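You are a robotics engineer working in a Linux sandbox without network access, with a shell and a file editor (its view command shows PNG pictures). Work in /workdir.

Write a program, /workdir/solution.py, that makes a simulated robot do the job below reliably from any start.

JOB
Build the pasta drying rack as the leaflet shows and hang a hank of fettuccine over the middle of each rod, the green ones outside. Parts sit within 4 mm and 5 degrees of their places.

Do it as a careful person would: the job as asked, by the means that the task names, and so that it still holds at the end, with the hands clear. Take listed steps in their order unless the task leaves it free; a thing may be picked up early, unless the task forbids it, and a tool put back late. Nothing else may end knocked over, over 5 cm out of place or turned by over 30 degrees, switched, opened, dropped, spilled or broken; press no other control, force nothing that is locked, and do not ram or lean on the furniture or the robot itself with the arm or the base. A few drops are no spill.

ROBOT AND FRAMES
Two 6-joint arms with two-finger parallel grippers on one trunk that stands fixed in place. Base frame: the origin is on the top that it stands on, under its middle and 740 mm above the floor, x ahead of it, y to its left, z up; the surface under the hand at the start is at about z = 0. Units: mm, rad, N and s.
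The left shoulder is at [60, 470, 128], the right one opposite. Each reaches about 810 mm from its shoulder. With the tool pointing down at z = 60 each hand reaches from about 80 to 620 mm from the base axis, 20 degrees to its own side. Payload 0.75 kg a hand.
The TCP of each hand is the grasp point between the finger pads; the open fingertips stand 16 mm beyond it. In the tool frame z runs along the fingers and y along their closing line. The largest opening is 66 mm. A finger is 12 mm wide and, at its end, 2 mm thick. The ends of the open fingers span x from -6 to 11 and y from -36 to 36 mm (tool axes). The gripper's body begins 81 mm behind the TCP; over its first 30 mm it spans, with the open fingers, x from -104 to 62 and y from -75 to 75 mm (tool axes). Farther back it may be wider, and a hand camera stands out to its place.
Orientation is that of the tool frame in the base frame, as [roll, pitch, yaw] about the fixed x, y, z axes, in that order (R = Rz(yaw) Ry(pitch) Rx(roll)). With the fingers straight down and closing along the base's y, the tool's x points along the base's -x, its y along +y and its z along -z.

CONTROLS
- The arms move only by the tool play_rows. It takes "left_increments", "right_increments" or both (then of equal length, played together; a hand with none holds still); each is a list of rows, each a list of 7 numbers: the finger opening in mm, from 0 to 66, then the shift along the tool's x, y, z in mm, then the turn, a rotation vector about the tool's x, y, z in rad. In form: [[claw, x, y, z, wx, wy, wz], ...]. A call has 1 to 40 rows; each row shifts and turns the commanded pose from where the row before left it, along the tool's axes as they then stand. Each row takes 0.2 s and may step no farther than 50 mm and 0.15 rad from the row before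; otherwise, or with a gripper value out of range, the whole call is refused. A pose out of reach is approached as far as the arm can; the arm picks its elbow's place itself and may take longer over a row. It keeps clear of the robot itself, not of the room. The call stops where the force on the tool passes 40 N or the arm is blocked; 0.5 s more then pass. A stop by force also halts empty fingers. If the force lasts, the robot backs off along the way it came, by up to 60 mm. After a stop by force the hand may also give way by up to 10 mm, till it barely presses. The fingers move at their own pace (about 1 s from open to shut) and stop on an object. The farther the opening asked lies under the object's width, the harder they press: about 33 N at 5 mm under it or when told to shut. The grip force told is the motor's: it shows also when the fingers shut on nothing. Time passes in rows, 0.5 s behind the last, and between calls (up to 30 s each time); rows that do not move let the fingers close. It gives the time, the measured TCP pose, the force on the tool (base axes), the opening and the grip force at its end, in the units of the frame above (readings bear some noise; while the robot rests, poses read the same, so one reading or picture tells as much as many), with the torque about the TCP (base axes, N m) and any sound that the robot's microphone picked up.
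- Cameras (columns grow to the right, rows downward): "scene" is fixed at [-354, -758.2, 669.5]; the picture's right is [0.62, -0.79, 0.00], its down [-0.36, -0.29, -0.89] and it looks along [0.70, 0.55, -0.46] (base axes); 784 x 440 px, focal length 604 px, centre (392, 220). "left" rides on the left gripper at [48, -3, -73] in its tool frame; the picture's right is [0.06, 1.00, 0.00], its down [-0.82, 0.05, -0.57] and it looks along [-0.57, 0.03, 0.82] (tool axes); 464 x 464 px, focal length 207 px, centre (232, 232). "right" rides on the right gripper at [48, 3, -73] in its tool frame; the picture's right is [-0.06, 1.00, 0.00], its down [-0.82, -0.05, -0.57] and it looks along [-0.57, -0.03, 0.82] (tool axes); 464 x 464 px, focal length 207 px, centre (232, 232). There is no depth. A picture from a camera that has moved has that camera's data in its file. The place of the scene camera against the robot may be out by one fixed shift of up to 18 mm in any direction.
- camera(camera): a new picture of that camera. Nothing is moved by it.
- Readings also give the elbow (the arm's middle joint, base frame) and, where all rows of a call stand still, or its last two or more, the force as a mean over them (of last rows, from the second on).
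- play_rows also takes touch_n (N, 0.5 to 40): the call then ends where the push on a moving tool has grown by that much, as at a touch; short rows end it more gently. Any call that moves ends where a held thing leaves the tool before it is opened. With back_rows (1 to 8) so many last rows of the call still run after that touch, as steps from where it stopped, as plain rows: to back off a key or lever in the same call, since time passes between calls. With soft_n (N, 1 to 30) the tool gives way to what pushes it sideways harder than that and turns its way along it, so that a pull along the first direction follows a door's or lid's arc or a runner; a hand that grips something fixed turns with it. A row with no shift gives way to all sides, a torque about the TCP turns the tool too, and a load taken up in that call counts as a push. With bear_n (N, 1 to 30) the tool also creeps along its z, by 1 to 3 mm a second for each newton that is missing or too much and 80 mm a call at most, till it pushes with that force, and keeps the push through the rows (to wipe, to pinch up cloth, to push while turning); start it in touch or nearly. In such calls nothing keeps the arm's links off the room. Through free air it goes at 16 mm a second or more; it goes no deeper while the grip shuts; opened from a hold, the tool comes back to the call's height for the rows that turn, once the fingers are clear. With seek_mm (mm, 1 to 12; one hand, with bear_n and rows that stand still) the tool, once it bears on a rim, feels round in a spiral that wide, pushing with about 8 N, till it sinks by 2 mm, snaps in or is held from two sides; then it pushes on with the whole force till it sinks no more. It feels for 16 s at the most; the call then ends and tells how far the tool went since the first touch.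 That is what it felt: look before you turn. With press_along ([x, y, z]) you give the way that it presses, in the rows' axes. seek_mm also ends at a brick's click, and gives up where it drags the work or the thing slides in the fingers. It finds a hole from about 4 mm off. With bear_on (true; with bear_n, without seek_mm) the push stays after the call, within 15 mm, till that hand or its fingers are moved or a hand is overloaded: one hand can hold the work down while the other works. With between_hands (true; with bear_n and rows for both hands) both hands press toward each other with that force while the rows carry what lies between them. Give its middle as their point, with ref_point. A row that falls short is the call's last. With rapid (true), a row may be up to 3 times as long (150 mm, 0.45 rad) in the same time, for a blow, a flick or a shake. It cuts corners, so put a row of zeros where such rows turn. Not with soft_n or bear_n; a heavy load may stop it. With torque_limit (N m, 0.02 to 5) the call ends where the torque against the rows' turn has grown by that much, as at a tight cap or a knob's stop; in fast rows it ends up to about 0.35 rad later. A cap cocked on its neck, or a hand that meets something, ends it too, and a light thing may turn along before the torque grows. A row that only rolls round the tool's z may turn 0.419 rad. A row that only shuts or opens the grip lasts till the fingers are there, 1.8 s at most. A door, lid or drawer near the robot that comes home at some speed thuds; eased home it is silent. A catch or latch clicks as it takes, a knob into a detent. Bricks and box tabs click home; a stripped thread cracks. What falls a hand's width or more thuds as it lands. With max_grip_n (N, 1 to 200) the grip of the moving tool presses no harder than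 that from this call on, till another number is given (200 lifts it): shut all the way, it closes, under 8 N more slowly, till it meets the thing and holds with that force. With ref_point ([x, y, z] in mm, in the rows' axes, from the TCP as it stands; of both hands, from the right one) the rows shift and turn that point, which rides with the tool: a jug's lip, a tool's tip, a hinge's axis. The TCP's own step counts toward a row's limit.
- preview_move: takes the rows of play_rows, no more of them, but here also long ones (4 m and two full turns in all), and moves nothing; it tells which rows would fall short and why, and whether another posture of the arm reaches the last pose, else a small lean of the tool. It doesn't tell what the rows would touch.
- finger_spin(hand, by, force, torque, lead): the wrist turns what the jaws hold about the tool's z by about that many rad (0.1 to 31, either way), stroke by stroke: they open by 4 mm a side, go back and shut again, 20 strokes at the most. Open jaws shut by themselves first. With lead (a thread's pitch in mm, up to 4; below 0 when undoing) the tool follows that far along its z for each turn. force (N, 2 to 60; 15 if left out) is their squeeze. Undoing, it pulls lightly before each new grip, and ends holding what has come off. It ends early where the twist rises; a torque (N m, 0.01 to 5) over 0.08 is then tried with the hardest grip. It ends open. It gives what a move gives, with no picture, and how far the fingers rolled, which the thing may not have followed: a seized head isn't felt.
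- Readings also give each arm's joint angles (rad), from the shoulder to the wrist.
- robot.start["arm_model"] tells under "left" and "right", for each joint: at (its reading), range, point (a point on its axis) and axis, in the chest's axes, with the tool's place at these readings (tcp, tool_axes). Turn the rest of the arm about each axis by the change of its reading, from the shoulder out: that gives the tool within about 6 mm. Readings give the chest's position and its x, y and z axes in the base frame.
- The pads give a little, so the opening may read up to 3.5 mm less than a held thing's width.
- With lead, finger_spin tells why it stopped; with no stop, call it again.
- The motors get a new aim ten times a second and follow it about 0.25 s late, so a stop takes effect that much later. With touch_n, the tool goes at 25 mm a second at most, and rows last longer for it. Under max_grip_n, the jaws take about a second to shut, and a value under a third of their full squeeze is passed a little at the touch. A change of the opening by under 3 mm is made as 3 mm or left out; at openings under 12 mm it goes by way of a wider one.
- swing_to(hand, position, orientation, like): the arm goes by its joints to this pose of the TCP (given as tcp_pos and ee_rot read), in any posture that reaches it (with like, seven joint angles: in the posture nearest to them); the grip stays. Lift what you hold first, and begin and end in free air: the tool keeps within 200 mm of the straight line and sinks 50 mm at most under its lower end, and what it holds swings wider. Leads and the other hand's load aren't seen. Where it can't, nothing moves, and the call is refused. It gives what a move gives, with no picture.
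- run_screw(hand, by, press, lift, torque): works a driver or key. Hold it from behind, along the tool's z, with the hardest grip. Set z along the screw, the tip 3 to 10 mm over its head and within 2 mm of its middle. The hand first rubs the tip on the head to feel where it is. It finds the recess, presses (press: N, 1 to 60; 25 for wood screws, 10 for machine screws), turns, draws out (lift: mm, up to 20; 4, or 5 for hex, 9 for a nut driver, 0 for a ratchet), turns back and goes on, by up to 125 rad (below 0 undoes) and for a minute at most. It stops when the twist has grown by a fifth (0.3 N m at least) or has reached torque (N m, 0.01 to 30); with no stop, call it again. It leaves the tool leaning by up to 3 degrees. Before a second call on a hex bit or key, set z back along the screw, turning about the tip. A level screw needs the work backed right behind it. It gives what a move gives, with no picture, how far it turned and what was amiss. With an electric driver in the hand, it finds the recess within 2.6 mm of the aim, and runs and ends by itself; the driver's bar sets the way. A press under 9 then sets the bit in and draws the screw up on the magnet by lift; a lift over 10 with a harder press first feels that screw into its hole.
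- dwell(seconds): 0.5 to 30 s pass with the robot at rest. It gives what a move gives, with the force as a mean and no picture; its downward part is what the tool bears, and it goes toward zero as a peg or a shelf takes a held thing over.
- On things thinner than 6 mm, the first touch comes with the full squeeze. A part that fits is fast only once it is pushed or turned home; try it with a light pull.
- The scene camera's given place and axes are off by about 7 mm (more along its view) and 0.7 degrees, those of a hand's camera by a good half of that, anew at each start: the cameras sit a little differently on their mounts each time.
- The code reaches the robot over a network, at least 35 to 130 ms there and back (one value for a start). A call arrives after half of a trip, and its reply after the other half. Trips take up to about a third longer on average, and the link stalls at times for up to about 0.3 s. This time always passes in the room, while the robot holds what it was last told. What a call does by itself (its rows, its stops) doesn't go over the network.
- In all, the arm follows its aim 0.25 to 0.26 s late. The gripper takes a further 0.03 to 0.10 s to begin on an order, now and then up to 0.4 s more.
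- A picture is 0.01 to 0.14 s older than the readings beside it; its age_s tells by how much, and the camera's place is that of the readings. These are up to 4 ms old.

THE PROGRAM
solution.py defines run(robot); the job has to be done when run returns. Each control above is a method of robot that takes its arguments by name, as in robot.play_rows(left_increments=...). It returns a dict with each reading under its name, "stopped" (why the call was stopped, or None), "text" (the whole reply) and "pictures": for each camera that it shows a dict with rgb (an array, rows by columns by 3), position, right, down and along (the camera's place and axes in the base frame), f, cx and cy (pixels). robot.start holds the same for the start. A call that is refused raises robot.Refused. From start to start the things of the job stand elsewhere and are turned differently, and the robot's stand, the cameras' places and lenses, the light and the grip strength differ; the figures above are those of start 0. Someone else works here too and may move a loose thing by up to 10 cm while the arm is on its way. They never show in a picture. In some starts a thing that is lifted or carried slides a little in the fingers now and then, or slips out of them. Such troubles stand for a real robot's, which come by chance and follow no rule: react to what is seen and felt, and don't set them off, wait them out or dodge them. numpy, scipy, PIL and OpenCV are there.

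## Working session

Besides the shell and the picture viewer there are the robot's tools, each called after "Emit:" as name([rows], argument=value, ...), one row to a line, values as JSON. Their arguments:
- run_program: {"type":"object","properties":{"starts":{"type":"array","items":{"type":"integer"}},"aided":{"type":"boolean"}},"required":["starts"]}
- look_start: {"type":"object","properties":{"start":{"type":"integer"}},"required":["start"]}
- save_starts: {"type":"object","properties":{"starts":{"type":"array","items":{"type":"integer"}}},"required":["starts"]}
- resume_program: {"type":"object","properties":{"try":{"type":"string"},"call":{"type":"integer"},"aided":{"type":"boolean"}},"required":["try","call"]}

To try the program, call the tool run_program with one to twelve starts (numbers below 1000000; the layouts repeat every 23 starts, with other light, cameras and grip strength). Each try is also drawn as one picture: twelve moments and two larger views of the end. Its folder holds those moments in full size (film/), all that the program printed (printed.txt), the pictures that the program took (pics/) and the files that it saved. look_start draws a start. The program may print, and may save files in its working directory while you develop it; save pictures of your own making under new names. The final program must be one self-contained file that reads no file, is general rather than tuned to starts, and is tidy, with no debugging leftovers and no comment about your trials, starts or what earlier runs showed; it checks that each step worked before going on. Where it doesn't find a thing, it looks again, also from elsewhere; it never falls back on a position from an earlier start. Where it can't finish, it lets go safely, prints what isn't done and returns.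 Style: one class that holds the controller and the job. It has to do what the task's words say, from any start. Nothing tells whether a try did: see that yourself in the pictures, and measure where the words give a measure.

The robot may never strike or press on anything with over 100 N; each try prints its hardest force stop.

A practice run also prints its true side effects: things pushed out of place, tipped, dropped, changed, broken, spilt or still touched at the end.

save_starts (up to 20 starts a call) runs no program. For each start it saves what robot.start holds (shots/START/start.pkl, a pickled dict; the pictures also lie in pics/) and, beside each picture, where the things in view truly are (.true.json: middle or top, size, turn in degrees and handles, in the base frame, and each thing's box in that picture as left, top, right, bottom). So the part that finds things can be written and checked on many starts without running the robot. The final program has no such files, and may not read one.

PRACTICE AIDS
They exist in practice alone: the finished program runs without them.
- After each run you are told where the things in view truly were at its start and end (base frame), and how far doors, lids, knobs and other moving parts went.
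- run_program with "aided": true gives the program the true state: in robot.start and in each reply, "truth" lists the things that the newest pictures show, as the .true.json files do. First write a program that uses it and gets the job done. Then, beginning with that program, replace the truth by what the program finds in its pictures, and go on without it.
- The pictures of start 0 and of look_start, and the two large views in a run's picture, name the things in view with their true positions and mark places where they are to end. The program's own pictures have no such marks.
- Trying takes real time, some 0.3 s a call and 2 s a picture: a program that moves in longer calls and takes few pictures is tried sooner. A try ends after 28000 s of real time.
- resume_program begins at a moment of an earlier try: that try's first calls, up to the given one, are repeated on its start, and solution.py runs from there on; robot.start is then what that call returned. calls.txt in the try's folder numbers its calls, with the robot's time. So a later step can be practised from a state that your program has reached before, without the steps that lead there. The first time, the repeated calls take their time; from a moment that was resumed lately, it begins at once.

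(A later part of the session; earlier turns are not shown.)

```bash
cd /workdir; cat src/d_core.py; cat dev.py; cat solution.py
```

```text
# ---------------------------------------------------------------- the job

class Trouble(Exception):
    """A step did not go as it should."""


class RackBuilder:
    """Holds the estimate of the scene, drives the arms and does the job."""

    OFFSET_SD = np.array([1.2, 1.2, 1.2, 2.5, 3.0, 4.0]) * DEG
    SAG_SD = np.array([0, 0.002, 0.003, 0.01, 0.02, 0])
    SLACK_SD = np.array([0.002, 0.002, 0.002, 0.004, 0.003, 0.004])
    MOUNT_SD = np.array([3, 3, 5, 0.005, 0.005, 0.005])

    def __init__(self, robot):
        self.robot = robot
        self.parts = []
        self.covariance = np.zeros((0, 0))
        self.hands = [self.make_hand(name, robot.start) for name in ("left", "right")]
        self.read(robot.start)
        for hand in self.hands:
            hand.command = hand.reading.copy()

    def make_hand(self, name, start):
        joints = start["arm_model"][name]
        camera = start["pictures"][name]
        axes = Rotation.from_matrix(np.array([camera["right"], camera["down"], camera["along"]]).T).as_matrix()
        sign = np.sign(joints["axis"][0][2])
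        return Record(
            name=name, shoulder=np.add(start["chest position"], joints["point"][1]),
            signs=np.array([sign, 1, 1, sign, 1, sign]), reading=None, command=None, width=66.0, claw=66.0,
            mount=inverse(self.reported_pose(name, start)) @ pose(axes, camera["position"]),
            errors=np.zeros((3, 6)), load=None,
            lead=np.array([[-2, -14, -8, -2, -6, -3], [2, 7, 6, 2, 4, 3]]) / 1000,
            slot=self.add_states(np.diag(np.r_[self.OFFSET_SD, self.SAG_SD, self.SLACK_SD, self.MOUNT_SD] ** 2)))

    def other(self, hand):
        return self.hands[hand is self.hands[0]]

    # ------------------------------------------------------------ the estimate

    def add_states(self, covariance):
        n = len(self.covariance)
        self.covariance = np.pad(self.covariance, (0, len(covariance)))
        self.covariance[n:, n:] = covariance
        return np.arange(n, len(self.covariance))

    def add_part(self, kind, T, covariance):
        part = Record(kind=kind, shape=MODELS[kind], pose=T, holder=None, seat=None, quality=None,
                      slot=self.add_states(covariance))
        self.parts.append(part)
        return part

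    def reset(self, part, T, covariance, holder=None):
        """Starts a part's estimate anew at pose T, fixed to the room or to a hand."""
        if part.holder:
            part.holder.load = None
        part.holder = holder
        part.pose = inverse(self.tool(holder)) @ T if holder else T
        if holder:
            holder.load = part
        self.covariance[part.slot] = 0
        self.covariance[:, part.slot] = 0
        self.loosen(part, covariance)

    def loosen(self, part, covariance):
        self.covariance[np.ix_(part.slot, part.slot)] += covariance

    @staticmethod
    def reported_pose(name, reply):
        return pose(Rotation.from_euler("xyz", reply[name + "_ee_rot"]).as_matrix(), reply[name + "_tcp_pos"])

    def read(self, reply):
        """Takes in a reply's readings. The further a joint went, the less is known of its slack."""
        for hand in self.hands:
            q = np.delete(reply[hand.name + "_joint angles"], 2) * hand.signs
            T = forward(hand.shoulder, q)
            scale = np.array([0.15, 0.15, 0.15, 0.001, 0.001, 0.001])
            J = adjoint(inverse(T)) @ joint_twists(hand.shoulder, q) / scale[:, None]
            miss = twist_between(T, self.reported_pose(hand.name, reply)) / scale
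            q += np.linalg.solve(J.T @ J + np.eye(6) / 0.0008 ** 2, J.T @ miss)
            if hand.reading is not None:
                keep = 0.98 * np.exp(-np.abs(q - hand.reading) / 0.15 - norm(q - hand.reading) / 0.5)
                slack = hand.slot[12:18]
                hand.errors[2] *= keep
                self.covariance[slack] *= keep[:, None]
                self.covariance[:, slack] *= keep
                self.covariance[slack, slack] += (1 - keep ** 2) * self.SLACK_SD ** 2
            hand.reading, hand.width = q, reply[hand.name + "_gripper_width"]

    def joint_error(self, hand, q):
        return hand.errors[0] + hand.errors[1] * gravity_torques(hand.shoulder, q) + hand.errors[2]

    def joints(self, hand):
        return hand.reading + self.joint_error(hand, hand.reading)

    def tool(self, hand):
        return forward(hand.shoulder, self.joints(hand))

    def where(self, part):
        return self.tool(part.holder) @ part.pose if part.holder else part.pose

    def tool_jacobian(self, hand):
        twists = joint_twists(hand.shoulder, self.joints(hand))
        J = np.zeros((6, len(self.covariance)))
        J[:, hand.slot[:18]] = np.hstack([twists, twists * gravity_torques(hand.shoulder, hand.reading), twists])
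        return J

    def camera_jacobian(self, hand):
        J = self.tool_jacobian(hand)
        J[:, hand.slot[18:]] = adjoint(self.tool(hand) @ hand.mount)
        return J

    def part_jacobian(self, part):
        J = self.tool_jacobian(part.holder) if part.holder else np.zeros((6, len(self.covariance)))
        J[:, part.slot] = adjoint(self.where(part))
        return J

    def update(self, A, fit, floor):
        """Kalman update by an edge fit; A maps the states to the fitted twist."""
        damping = np.linalg.inv(np.eye(6) + fit.information @ floor)
        information, evidence = damping @ fit.information, damping @ fit.evidence
        PA = self.covariance @ A.T
        gain = PA @ np.linalg.inv(np.eye(6) + information @ A @ PA)
        step = gain @ evidence
        self.covariance -= gain @ information @ PA.T
        self.covariance = (self.covariance + self.covariance.T) / 2
        for hand in self.hands:
            hand.errors += step[hand.slot[:18]].reshape(3, 6)
            hand.mount = hand.mount @ motion(step[hand.slot[18:]])
        for part in self.parts:
            part.pose = part.pose @ motion(step[part.slot])

    # ------------------------------------------------------------ looking

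    def mask_robot(self, view, hand, camera, opening):
        """Marks in the view's depth image what the hand's own fingers and the other arm hide."""
        view.depth[:] = np.inf
        balls = moved(inverse(camera), self.arm_balls(self.other(hand)))
        balls = balls[balls[:, 2] > 30]
        for ball in balls[np.argsort(-balls[:, 2])]:
            u, v = np.rint(project(view, ball[:3])).astype(int).tolist()
            size = view.f * (ball[3] + 1) * norm(ball[:3]) / ball[2] ** 2 + 1.5
            cv2.circle(view.depth, (u, v), int(round(size)), float(ball[2] - ball[3]), -1)
        for hull in FINGER_HULLS:
            for side in (1, -1):
                points = apply(inverse(hand.mount), (hull + Y * opening / 2) * [1, side, 1])
                outline = cv2.convexHull(np.rint(project(view, points)).astype(np.int32))
                cv2.fillConvexPoly(view.depth, outline, 0)
                cv2.polylines(view.depth, [outline], True, 0, 5)
        rail = project(view, apply(inverse(hand.mount), np.array([17.0, 0, -75])))
        view.depth[max(int(rail[1]) - 12, 380):] = 0

    def fit_fingers(self, view, hand):
        """Finds where the camera sits on the hand from the outline of the empty fingers."""
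        ends = FINGER_EDGES + Y * hand.width / 2
        shape = model([box((0, 1), (0, 1), (0, 1))], [(e, [Z, -Z], False) for e in np.vstack([ends, ends * [1, -1, 1]])])
        M = inverse(hand.mount)
        A = np.zeros((6, len(self.covariance)))
        A[:, hand.slot[18:]] = -adjoint(hand.mount)
        fit = fit_edges(view, shape, M, A @ self.covariance @ A.T)
        if fit and fit.quality > 0.5:
            self.update(A, fit, np.diag([0.3, 0.1, 0.3, 0.003, 0.003, 0.003]) ** 2)

    def occluders(self, part, camera):
        back = inverse(camera)
        T = self.where(part)
        solids = []
        for thing in self.parts:
            if thing is not part:
                U = self.where(thing)
                sight, at = T[:3, 3] - camera[:3, 3], U[:3, 3] - camera[:3, 3]
                aside = at - sight * np.clip(at @ sight / (sight @ sight), 0, 1)
                if norm(aside) < thing.shape.radius + part.shape.radius:
                    solids.append((thing.shape.boxes, back @ U))
        return solids

    def measure(self, view, hand, part, least=0.55):
        """Fits one part to a view and, if the fit is good, updates the estimate by it."""
        camera, T = self.tool(hand) @ hand.mount, self.where(part)
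        A = adjoint(inverse(T)) @ (self.part_jacobian(part) - self.camera_jacobian(hand))
        fit = fit_edges(view, part.shape, inverse(camera) @ T, A @ self.covariance @ A.T, self.occluders(part, camera))
        view.fits.append((part, fit))
        if fit is None or fit.count < 12:
            return None
        if fit.quality >= least:
            floor = (1.5, 0.012) if "tray" in part.kind else (0.5, 0.006) if "hank" in part.kind else (0.08, 0.001)
            self.update(A, fit, np.diag(np.repeat(floor, 3)) ** 2)
        part.quality = fit.quality
        return fit.quality

    def look(self, hand, calibrate=False):
        """Takes a picture with a hand's camera and fits all known parts to it, sure ones first."""
        view = make_view(self.robot.camera(camera=hand.name)["pictures"][hand.name])
        view.fits = []
        if calibrate:
            self.fit_fingers(view, hand)
        camera = self.tool(hand) @ hand.mount
        self.mask_robot(view, hand, camera, hand.width)
        for part in self.parts:
            part.quality = None
        near = [part for part in self.parts if norm(self.where(part)[:3, 3] - camera[:3, 3]) < 520]
        for part in sorted(near, key=lambda p: (np.trace(self.covariance[np.ix_(p.slot[:3], p.slot[:3])]) > 4,
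                                                p.kind != "base", -p.shape.radius)):
            self.measure(view, hand, part)
        view.camera = self.tool(hand) @ hand.mount
        return view

    # ------------------------------------------------------------ clearance

    def arm_balls(self, hand):
        q = self.joints(hand)
        return np.vstack([link_balls(hand.shoulder, q), foot_balls(hand.shoulder),
                          moved(forward(hand.shoulder, q), gripper_balls(hand.width))])

    def solids(self, but=()):
        return [(part.shape.boxes, self.where(part)) for part in self.parts if all(part is not b for b in but)]

    def clearance_test(self, hand, opening, solids, carried=None, alone=False):
        """A function that gives the arm's least gap to the room in a posture."""
        own = gripper_balls(opening)
        if carried is not None:
            own = np.vstack([own, carried])
        robot = np.vstack([TRUNK_BALLS, foot_balls(self.other(hand).shoulder) if alone else self.arm_balls(self.other(hand))])
        foot = foot_balls(hand.shoulder)

        def gap(q):
            tool = moved(forward(hand.shoulder, q), own)
            balls = np.vstack([tool, link_balls(hand.shoulder, q)])
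            return min(gap_to_solids(balls, solids), (balls[:, 2] - balls[:, 3]).min(),
                       gap_between(balls, robot) - 12, gap_between(tool, foot))
        return gap

    def clearance_now(self, hand):
        load = hand.load
        return self.clearance_test(hand, max(hand.claw, hand.width), self.solids(but=[load]),
                                   moved(load.pose, part_balls(load.shape)) if load else None)

    def route(self, hand, goal):
        """A collision-free way in joint space from where the arm is to the goal, or None."""
        start, gap = self.joints(hand), self.clearance_now(hand)
        reach = np.array([550, 550, 400, 200, 220, 120])
        ends = [(q, min(gap(q), 22) - 2) for q in (start, goal)]
        known = {}

        def free(a, b):
            key = a.tobytes() + b.tobytes()
            if key not in known:
                path = np.linspace(a, b, int(norm((b - a) * reach) / 18) + 2)
                order = np.argsort(np.arange(len(path)) * 0.618 % 1)
                known[key] = all(gap(q) > min([20] + [g + 0.12 * norm((q - end) * reach) for end, g in ends])
                                 for q in path[order])
            return known[key]

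        def raised(q, by):
            straight_up = solve(hand.shoulder, shift(400 * by * Z) @ forward(hand.shoulder, q))
            return [q] if not by else [up for up in (straight_up, q - by * np.eye(6)[1]) if up is not None]

        lifts = (0, 0.1, 0.2, 0.35, 0.5, 0.7)
        for a, b in sorted(((a, b) for a in lifts for b in lifts), key=sum):
            for first in raised(start, a):
                for last in raised(goal, b):
                    if free(start, first) and free(last, goal) and free(first, last):
                        return [first, last, goal]
        random = np.random.default_rng(0)
        for _ in range(300):
            first, last = (np.clip(q + random.normal(size=6) * 0.3 - 0.3 * np.eye(6)[1], JOINT_LOW, JOINT_HIGH)
                           for q in (start, goal))
            if free(start, first) and free(last, goal) and free(first, last):
                return [first, last, goal]
        return None

    # ------------------------------------------------------------ moving

    def play(self, hand, commands, **options):
        """Sends joint commands, one a row, as the tool's steps between them."""
        for i in range(0, len(commands), 40):
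            poses = [forward(hand.shoulder, q) for q in [hand.command, *commands[i:i + 40]]]
            rows = [[float(hand.claw), *twist_between(A, B).tolist()] for A, B in zip(poses, poses[1:])]
            reply = self.robot.play_rows(**{hand.name + "_increments": rows}, **options)
            hand.command = np.array(commands[i:i + 40][-1])
            self.read(reply)
            if reply["stopped"]:
                hand.command = hand.reading.copy()
                raise Trouble(f"the {hand.name} arm was stopped: {reply['stopped']}")

    def follow(self, hand, path, pace, learn=True):
        """Moves through true joint angles at `pace` mm a row. Each joint is led by as much
        as its friction has lately held it back."""
        aims = [hand.reading] + [q - self.joint_error(hand, q) for q in path]
        corners, way = [hand.command], np.zeros(6)
        for before, aim in zip(aims, aims[1:]):
            way = np.where(np.abs(aim - before) > 0.0004, np.sign(aim - before), 0)
            corners.append(np.where(way, aim + hand.lead[(way > 0) * 1, range(6)], corners[-1]))
        fine = np.vstack([np.linspace(a, b, int(np.abs(b - a).max() / 0.03) + 2) for a, b in zip(corners, corners[1:])])
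        poses = [forward(hand.shoulder, q) for q in fine]
        steps = [twist_between(A, B) for A, B in zip(poses, poses[1:])]
        length = np.r_[0, np.cumsum([max(norm(s[:3]), 300 * norm(s[3:]), 200 * np.abs(dq).max(), 1e-9)
                                     for s, dq in zip(steps, np.diff(fine, axis=0))])]
        rows = int(length[-1] / pace) + 1
        strides = np.r_[0.35, 0.7, np.ones(rows - 1), 0.6, 0.3] if rows > 2 else np.ones(rows)
        marks = np.cumsum(strides) / strides.sum() * length[-1]
        self.play(hand, np.array([np.interp(marks, length, column) for column in fine.T]).T)
        if learn:
            for j in np.flatnonzero(way):
                lead = hand.lead[int(way[j] > 0)]
                lead[j] += 0.7 * (np.clip(hand.command[j] - hand.reading[j], -0.035, 0.035) - lead[j])

    def travel(self, hand, goal):
        path = self.route(hand, goal)
        if path is None:
            raise Trouble(f"no clear way for the {hand.name} arm")
        self.follow(hand, path, 28 if hand.load else 38)

    def glide(self, hand, T, pace=12.0, learn=True):
        """Moves the tool in a straight line to pose T."""
        start = self.tool(hand)
        twist = twist_between(start, T)
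        count = int(norm(twist[:3]) / 15) + 1
        path = [solve(hand.shoulder, start @ motion(twist * (i + 1) / count)) for i in range(count)]
        if path[-1] is None:
            raise Trouble(f"the {hand.name} arm cannot reach its aim")
        self.follow(hand, [q for q in path if q is not None], pace, learn)

    def settle(self, hand, T, tolerance, point=0 * Z, tries=5):
        """Glides to T and corrects until `point` (tool axes) is within the tolerance."""
        for _ in range(tries):
            miss = apply(self.tool(hand), point) - apply(T, point)
            if norm(miss * [1, 1, 0.5]) < tolerance and norm(twist_between(self.tool(hand), T)[3:]) < DEG:
                return True
            self.glide(hand, T)
        return False

    def set_fingers(self, hand, opening, **options):
        hand.claw = opening
        self.play(hand, [hand.command], **options)
"development harness: logging, truth, overlays"
import sys,pickle,time,copy,os
sys.path.insert(0,'/workdir')
from rack import *
import rack
np.set_printoptions(precision=2,suppress=True,linewidth=200)
KIND={'drying rack base':'base','rack post':'post','notched arm':'bar','drying rod':'rod','egg fettuccine hank':'yellow hank','spinach fettuccine hank':'green hank','pasta tray':'pasta tray','rod tray':'rod tray'}
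class Tap:
    def __init__(s,robot): s.r=robot;s.start=robot.start;s.n=0;s.log=[];s.last=robot.start;s.Refused=robot.Refused;s.t=0
    def __getattr__(s,name):
        f=getattr(s.r,name)
        def call(**k):
            r=f(**k);s.n+=1;s.last=r;s.t=r.get('time',s.t)
            s.log.append((s.n,name,k,{a:b for a,b in r.items() if a not in('pictures',)}))
            if r.get('stopped') or 'sound' in r['text'] or 'thud' in r['text']: print('  !!',s.n,name,r.get('stopped'),[l for l in r['text'].split('\n') if 'sound' in l or 'thud' in l])
            return r
        return call
def overlay(b,view,hand,rgb,z=2):
    im=cv2.resize((255*(rgb/255.)**.8).astype(np.uint8),None,fx=z,fy=z,interpolation=cv2.INTER_CUBIC)
    for part,fit in view.fits:
        if fit is None: continue
        M=inverse(view.camera)@b.where(part);U=(project(view,apply(M,fit.points))+.5)*z-.5
        for u,a in zip(U,fit.agree): cv2.circle(im,(int(round(u[0]*16)),int(round(u[1]*16))),14,(0,255,255) if a>.5 else (255,0,0),-1,cv2.LINE_AA,4)
        cv2.putText(im,'%.2f'%fit.quality,tuple(U.mean(0).astype(int).tolist()),0,.5,(255,255,255),1)
    return im
def snapshot(b): return copy.deepcopy(dict(parts=[Record(**{**vars(p),'shape':None,'holder':p.holder and p.holder.name}) for p in b.parts],hands=[Record(**{**vars(h),'load':None}) for h in b.hands],covariance=b.covariance.astype(np.float32)))
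def restore(b,s):
    s=copy.deepcopy(s);b.parts=s['parts'];b.hands=s['hands'];b.covariance=s['covariance'].astype(float)
    for p in b.parts:
        p.shape=MODELS[p.kind];p.holder=next((h for h in b.hands if h.name==p.holder),None)
        if p.holder: p.holder.load=p
class Dev(RackBuilder):
    verbose=1
    def __init__(s,robot): s.snaps={};s.nv=0;super().__init__(Tap(robot))
    def look(s,hand,*a,**k):
        snap=snapshot(s);t=time.time();v=super().look(hand,*a,**k);n=s.robot.n;s.snaps[n]=(hand.name,snap,snapshot(s))
        os.makedirs('ov',exist_ok=True);cv2.imwrite(f'ov/{n:03d}.jpg',overlay(s,v,hand,s.robot.last['pictures'][hand.name]['rgb'])[...,::-1],[1,88])
        if s.verbose: print(f'  look {n} {hand.name[0]}',' '.join(f"{p.kind[:2]}{'*' if p.holder else ''}{int(f.quality*100)}/{f.count}" for p,f in v.fits if f and f.count>=12))
        return v
    def truth(s,kinds,r=None):
        return [(t['name'][:8],t['centre'],t['yaw'],t['tilt']) for t in (r or s.robot.last).get('truth',[]) if KIND.get(t['name']) in kinds]
    def from_truth(s):
        for t in s.robot.start['truth']:
            if t['name'] in KIND and t['tilt']<10:
                T=pose(rot_z(t['yaw']*DEG),t['centre']);s.add_part(KIND[t['name']],T,spread(T,.6,.3,.1 if t['name'].endswith(('base','tray')) else .5,.5))
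    def save(s): pickle.dump((s.robot.log,s.snaps),open('dev.pkl','wb'))
import sys;sys.path.insert(0,'/workdir')
from dev import *
import traceback
def down(az,lean,p): return pose(rot_z(az*DEG)@rot_y((180-lean)*DEG),p)
def run(robot):
    b=Dev(robot)
    try: job(b)
    except Exception: traceback.print_exc(file=sys.stdout)
    b.save()
def job(b):
    b.from_truth();L,R=b.hands
    b.look(R,True);b.look(L,True)
    for h,T in ((L,down(-20,0,[290,150,250])),(R,down(20,0,[300,-250,250])),(R,down(70,10,[290,-180,200])),(L,down(-70,10,[290,200,230]))):
        b.travel(h,solve(h.shoulder,T));b.look(h,True)
    for h in b.hands: print(h.name,h.errors[0]/DEG,h.errors[1]*1000,h.mount[:3,3])
    post=[p for p in b.parts if p.kind=='post'][1];base=b.parts[0]
    g=grasp(20*Z,0,45,0,22,20,0,7)
    L.claw=g.opening
    T=post.pose@g.tool
    b.travel(L,solve(L.shoulder,T@shift(-50*Z)));b.look(L)
    T=post.pose@g.tool
    for i in range(4): b.glide(L,T);print('miss',b.tool(L)[:3,3]-T[:3,3],twist_between(T,b.tool(L))[3:]/DEG,L.lead*1000)
    b.look(L)
    b.set_fingers(L,0);print('width',L.width,b.robot.last['left_gripper_force'])
    b.reset(post,post.pose,spread(post.pose,1.5,1.5,2,2),L);b.look(L);print(twist_between(inverse(g.tool),post.pose))
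    b.glide(L,shift(45*Z)@b.tool(L));b.loosen(post,spread(post.pose,1,1,1,1));b.look(L);print(twist_between(inverse(g.tool),post.pose))
    def goal(h): return base.pose@pose(rot_z(np.pi/2),(95,0,85+h))
    b.travel(L,solve(L.shoulder,goal(50)@inverse(post.pose)));b.look(L)
    b.travel(R,solve(R.shoulder,down(110,15,[330,-150,110])));b.look(R)
    tip=-97*Z
    for k in range(3):
        for i in range(4):
            T=goal(28)@inverse(post.pose);b.glide(L,T);print('tip',apply(inverse(goal(24))@b.where(post),tip)-tip,twist_between(goal(24),b.where(post))[3:]/DEG,(L.lead*1000).round().ravel())
        b.look(L);print('   seen',apply(inverse(goal(24))@b.where(post),tip)-tip);b.look(R);print('   seen',apply(inverse(goal(24))@b.where(post),tip)-tip,b.truth(['post']))
    for h in (22,17,10,2,-2):
        b.glide(L,goal(h)@inverse(post.pose),4,False);print(h,'tip',apply(inverse(goal(0))@b.where(post),tip)-tip,b.robot.last['left_ft_force'])
        b.loosen(post,spread(post.pose,.5,.5,.5,.5));b.loosen(base,spread(base.pose,.5,0,0,.2));b.look(R);print('   seen',apply(inverse(goal(0))@b.where(post),tip)-tip,b.truth(['post','base']))
    b.set_fingers(L,g.opening);b.reset(post,b.where(post),spread(post.pose,1.5,1.5,2,2))
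    b.glide(L,b.tool(L)@shift(-50*Z));b.look(L);b.look(R);print(twist_between(goal(0),post.pose),b.truth(['post','base']))
```

```bash
cd /workdir; cat runs/008_start0/printed.txt | head -70; cat runs/008_start0/calls.txt | head -40; ls runs/008_start0 runs/008_start0/ov runs/008_start0/film
```

```text
  look 1 r 
  look 2 l ba100/18 ro93/68 ro89/85 ro79/85 ro84/80 ro85/68 po89/46
  look 4 l ba92/100 ro99/99 ro81/96 ro81/85 ro83/79 ro90/69 po88/58
  look 6 r ba92/123 pa99/66 ba93/105 ba93/115 gr67/41 ye79/63 ye73/53 gr72/61
  look 8 r ba92/114 ro96/28 pa69/35 ro76/24 ro96/19 ro99/18 ba80/84 po72/49 po85/58
  look 10 l ba91/79 ro100/72 ro81/69 ro77/72 ro85/77 ro84/89 po92/79 po90/15
left [ 1.64  0.64 -1.14 -1.5   3.77  5.12] [ 0.   -0.48  0.09  0.53 11.6   0.  ] [ 51.56  -1.69 -80.4 ]
right [-0.29  0.21 -0.44  0.07  0.95  2.87] [ 0.    0.11 -0.59 -0.06  8.05  0.  ] [ 52.46   1.01 -76.32]
  look 12 l ba79/51 ro57/24 ro71/26 ro83/26 ro11/17 po33/142
miss [ 7.71 -2.37 33.2 ] [-2.65 -2.99  0.77] [[ -8.79 -14.    10.3   19.99  -9.55  -3.  ]
 [  2.    28.36  -0.45   2.     4.     3.41]]
miss [ 9.16 -4.74 33.6 ] [-3.02 -3.45  1.08] [[-13.38 -14.    10.3   19.99  -5.48  -3.  ]
 [  2.    33.01  19.71  25.1    4.     2.89]]
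  !! 15 play_rows stopped in row 6 (left hand): the force on the tool passed its limit at 44 N (the readings are from after the stop); the commanded pose is now the measured one []
Traceback (most recent call last):
  File "solution.py", line 7, in run
    try: job(b)
         ~~~^^^
  File "solution.py", line 22, in job
    for i in range(4): b.glide(L,T);print('miss',b.tool(L)[:3,3]-T[:3,3],twist_between(T,b.tool(L))[3:]/DEG,L.lead*1000)
                       ~~~~~~~^^^^^
  File "/workdir/rack.py", line 866, in glide
    self.follow(hand, [q for q in path if q is not None], pace, learn)
    ~~~~~~~~~~~^^^^^^^^^^^^^^^^^^^^^^^^^^^^^^^^^^^^^^^^^^^^^^^^^^^^^^^
  File "/workdir/rack.py", line 846, in follow
    self.play(hand, np.array([np.interp(marks, length, column) for column in fine.T]).T)
    ~~~~~~~~~^^^^^^^^^^^^^^^^^^^^^^^^^^^^^^^^^^^^^^^^^^^^^^^^^^^^^^^^^^^^^^^^^^^^^^^^^^^
  File "/workdir/rack.py", line 828, in play
    raise Trouble(f"the {hand.name} arm was stopped: {reply['stopped']}")
rack.Trouble: the left arm was stopped: stopped in row 6 (left hand): the force on the tool passed its limit at 44 N (the readings are from after the stop); the commanded pose is now the measured one
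1 0.1 s camera
2 0.3 s camera
3 2.5 s play_rows
4 2.6 s camera
5 4.6 s play_rows
6 4.7 s camera
7 7.7 s play_rows
8 7.8 s camera
9 10.8 s play_rows
10 10.9 s camera
11 13.9 s play_rows
12 14.0 s camera
13 16.4 s play_rows
14 18.2 s play_rows
15 19.9 s play_rows
runs/008_start0:
calls.txt
dev.pkl
film
film.png
ov
pics
printed.txt
solution.py

runs/008_start0/film:
00_0s.png
01_0s.png
02_8s.png
03_8s.png
04_8s.png
05_14s.png
06_14s.png
07_20s.png
08_20s.png
09_20s.png
10_20s.png
11_20s.png

runs/008_start0/ov:
001.jpg
002.jpg
004.jpg
006.jpg
008.jpg
010.jpg
012.jpg
```

View /workdir/runs/008_start0/ov/012.jpg

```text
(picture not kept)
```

View /workdir/runs/008_start0/film.png

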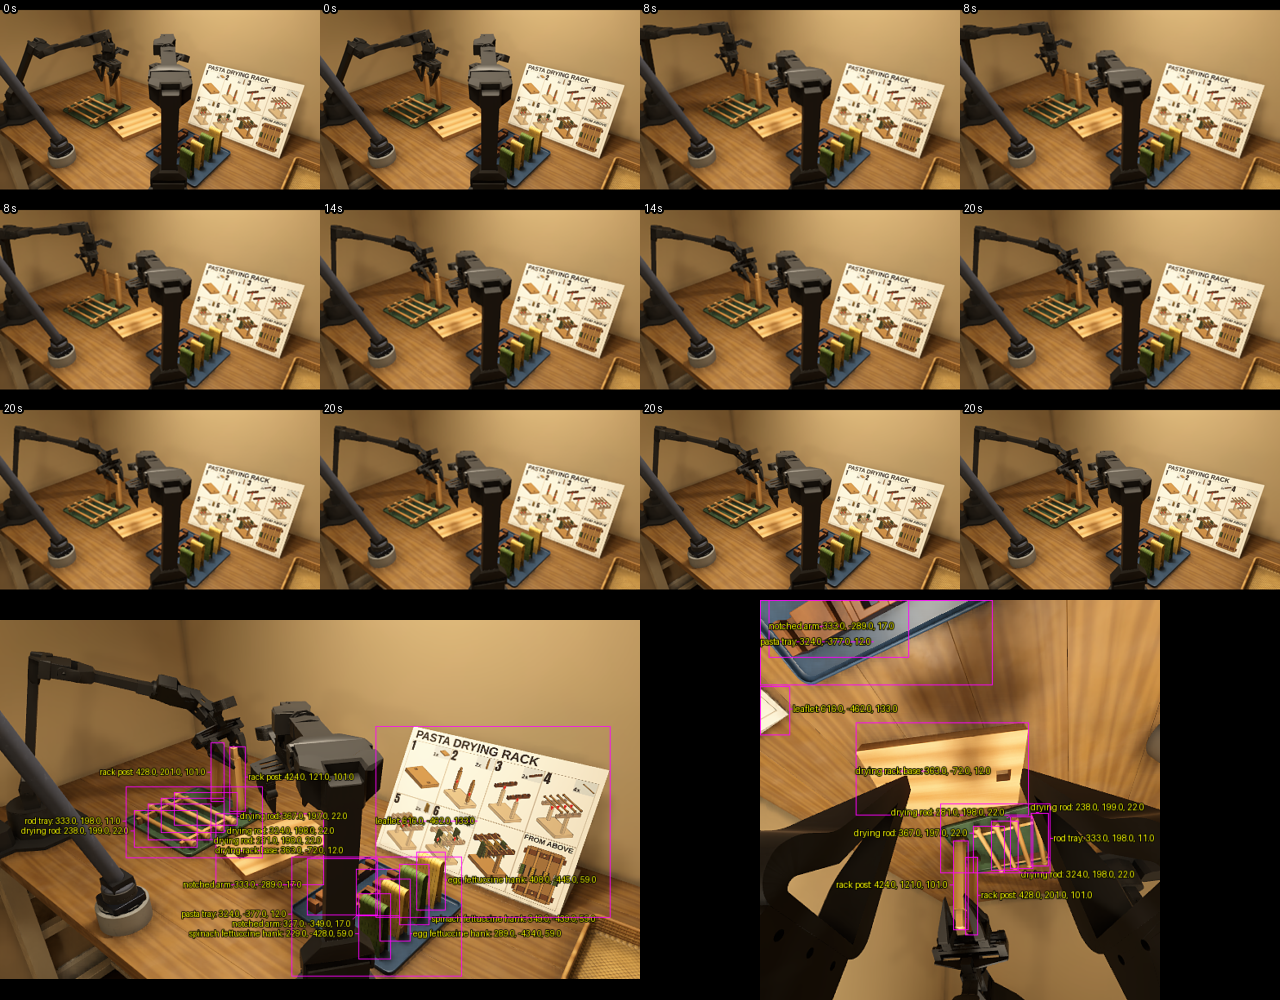

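```bash
cd /workdir; cat lay.py; cat mont.py; python3 - <<'E'
import pickle
log,snaps=pickle.load(open('runs/008_start0/dev.pkl','rb'))
print(log[12][3]['text'][:1500])
print(log[11][3]['truth'][:2])
E
nproc; python3 -c "import numpy,scipy,cv2,sys;print(numpy.__version__,scipy.__version__,cv2.__version__,sys.version)"
```

```text
import json,numpy as np
from kin import *
KIND={'drying rack base':'base','rack post':'post','notched arm':'arm','drying rod':'rod','egg fettuccine hank':'egg','spinach fettuccine hank':'spinach','pasta tray':'ptray','rod tray':'rtray','leaflet':'leaflet'}
def layout(s):
    T={}
    for c in ['scene','left','right']:
        for t in json.load(open(f'shots/{s}/pics/000_{c}.true.json'))['things']: T[(t['name'],tuple(t['centre']))]=t
    out={}
    for k,t in sorted(T.items()): out.setdefault(KIND[t['name']],[]).append(pose(Rz(np.radians(t['yaw']))@Rx(np.radians(t['tilt'])*(-1 if np.sin(np.radians(t['yaw']))<0 else 1)),t['centre']))
    return out
import sys,glob
from PIL import Image,ImageDraw
def mont(ims,cols,size,out,labels=None):
    rows=(len(ims)+cols-1)//cols
    M=Image.new('RGB',(cols*size[0],rows*size[1]))
    for i,im in enumerate(ims):
        if not isinstance(im,Image.Image): im=Image.open(im) if isinstance(im,str) else Image.fromarray(im)
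        im=im.convert('RGB').resize(size,Image.LANCZOS)
        ImageDraw.Draw(im).text((3,3),str(labels[i] if labels else i),fill=(0,255,255))
        M.paste(im,((i%cols)*size[0],(i//cols)*size[1]))
    M.save(out)
time: 16.4
left_tcp_pos: [431.2, 118.9, 156.0]
left_ee_rot: [3.096, 0.817, 1.611]
left_ft_force: [-8.1, 7.1, 26.0]
left_torque: [1.62, 0.43, -0.22]
left_gripper_width: 42.0
left_gripper_force: 0.0
left_joint angles: [0.524, 0.255, 0.0, 1.695, 0.892, 0.864, -1.478]
left_elbow: [174.9, 403.0, 403.1]
right_tcp_pos: [290.3, -179.0, 197.0]
right_ee_rot: [-3.13, 0.176, -1.866]
right_ft_force: [0.6, 0.0, 1.4]
right_torque: [-0.14, 0.05, -0.02]
right_gripper_width: 65.9
right_gripper_force: 0.1
right_joint angles: [0.869, -0.065, 0.0, 1.761, 0.059, 1.278, -0.417]
right_elbow: [86.0, -438.9, 431.0]
left joints allow a turn about the tool's z of: [1.571, -4.538]
chest position: [0.0, -0.1, 128.0]
chest axes: [[1.0, 0.0, 0.0004], [0.0, 1.0, 0.0001], [-0.0004, -0.0001, 1.0]]
[{'name': 'drying rack base', 'centre': [363.0, -72.0, 12.0], 'size': [250.0, 150.0, 24.0], 'yaw': 164.0, 'tilt': 0, 'foot_top_z': [0.0, 24.0]}, {'name': 'rack post', 'centre': [425.0, 217.0, 101.0], 'size': [22.0, 22.0, 194.0], 'yaw': -91.0, 'tilt': 0, 'foot_top_z': [4.0, 198.0]}]
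2
2.3.5 1.16.1 4.12.0 3.13.15 (main, Aug  5 2026, 12:25:43) [GCC 15.3.0]
```

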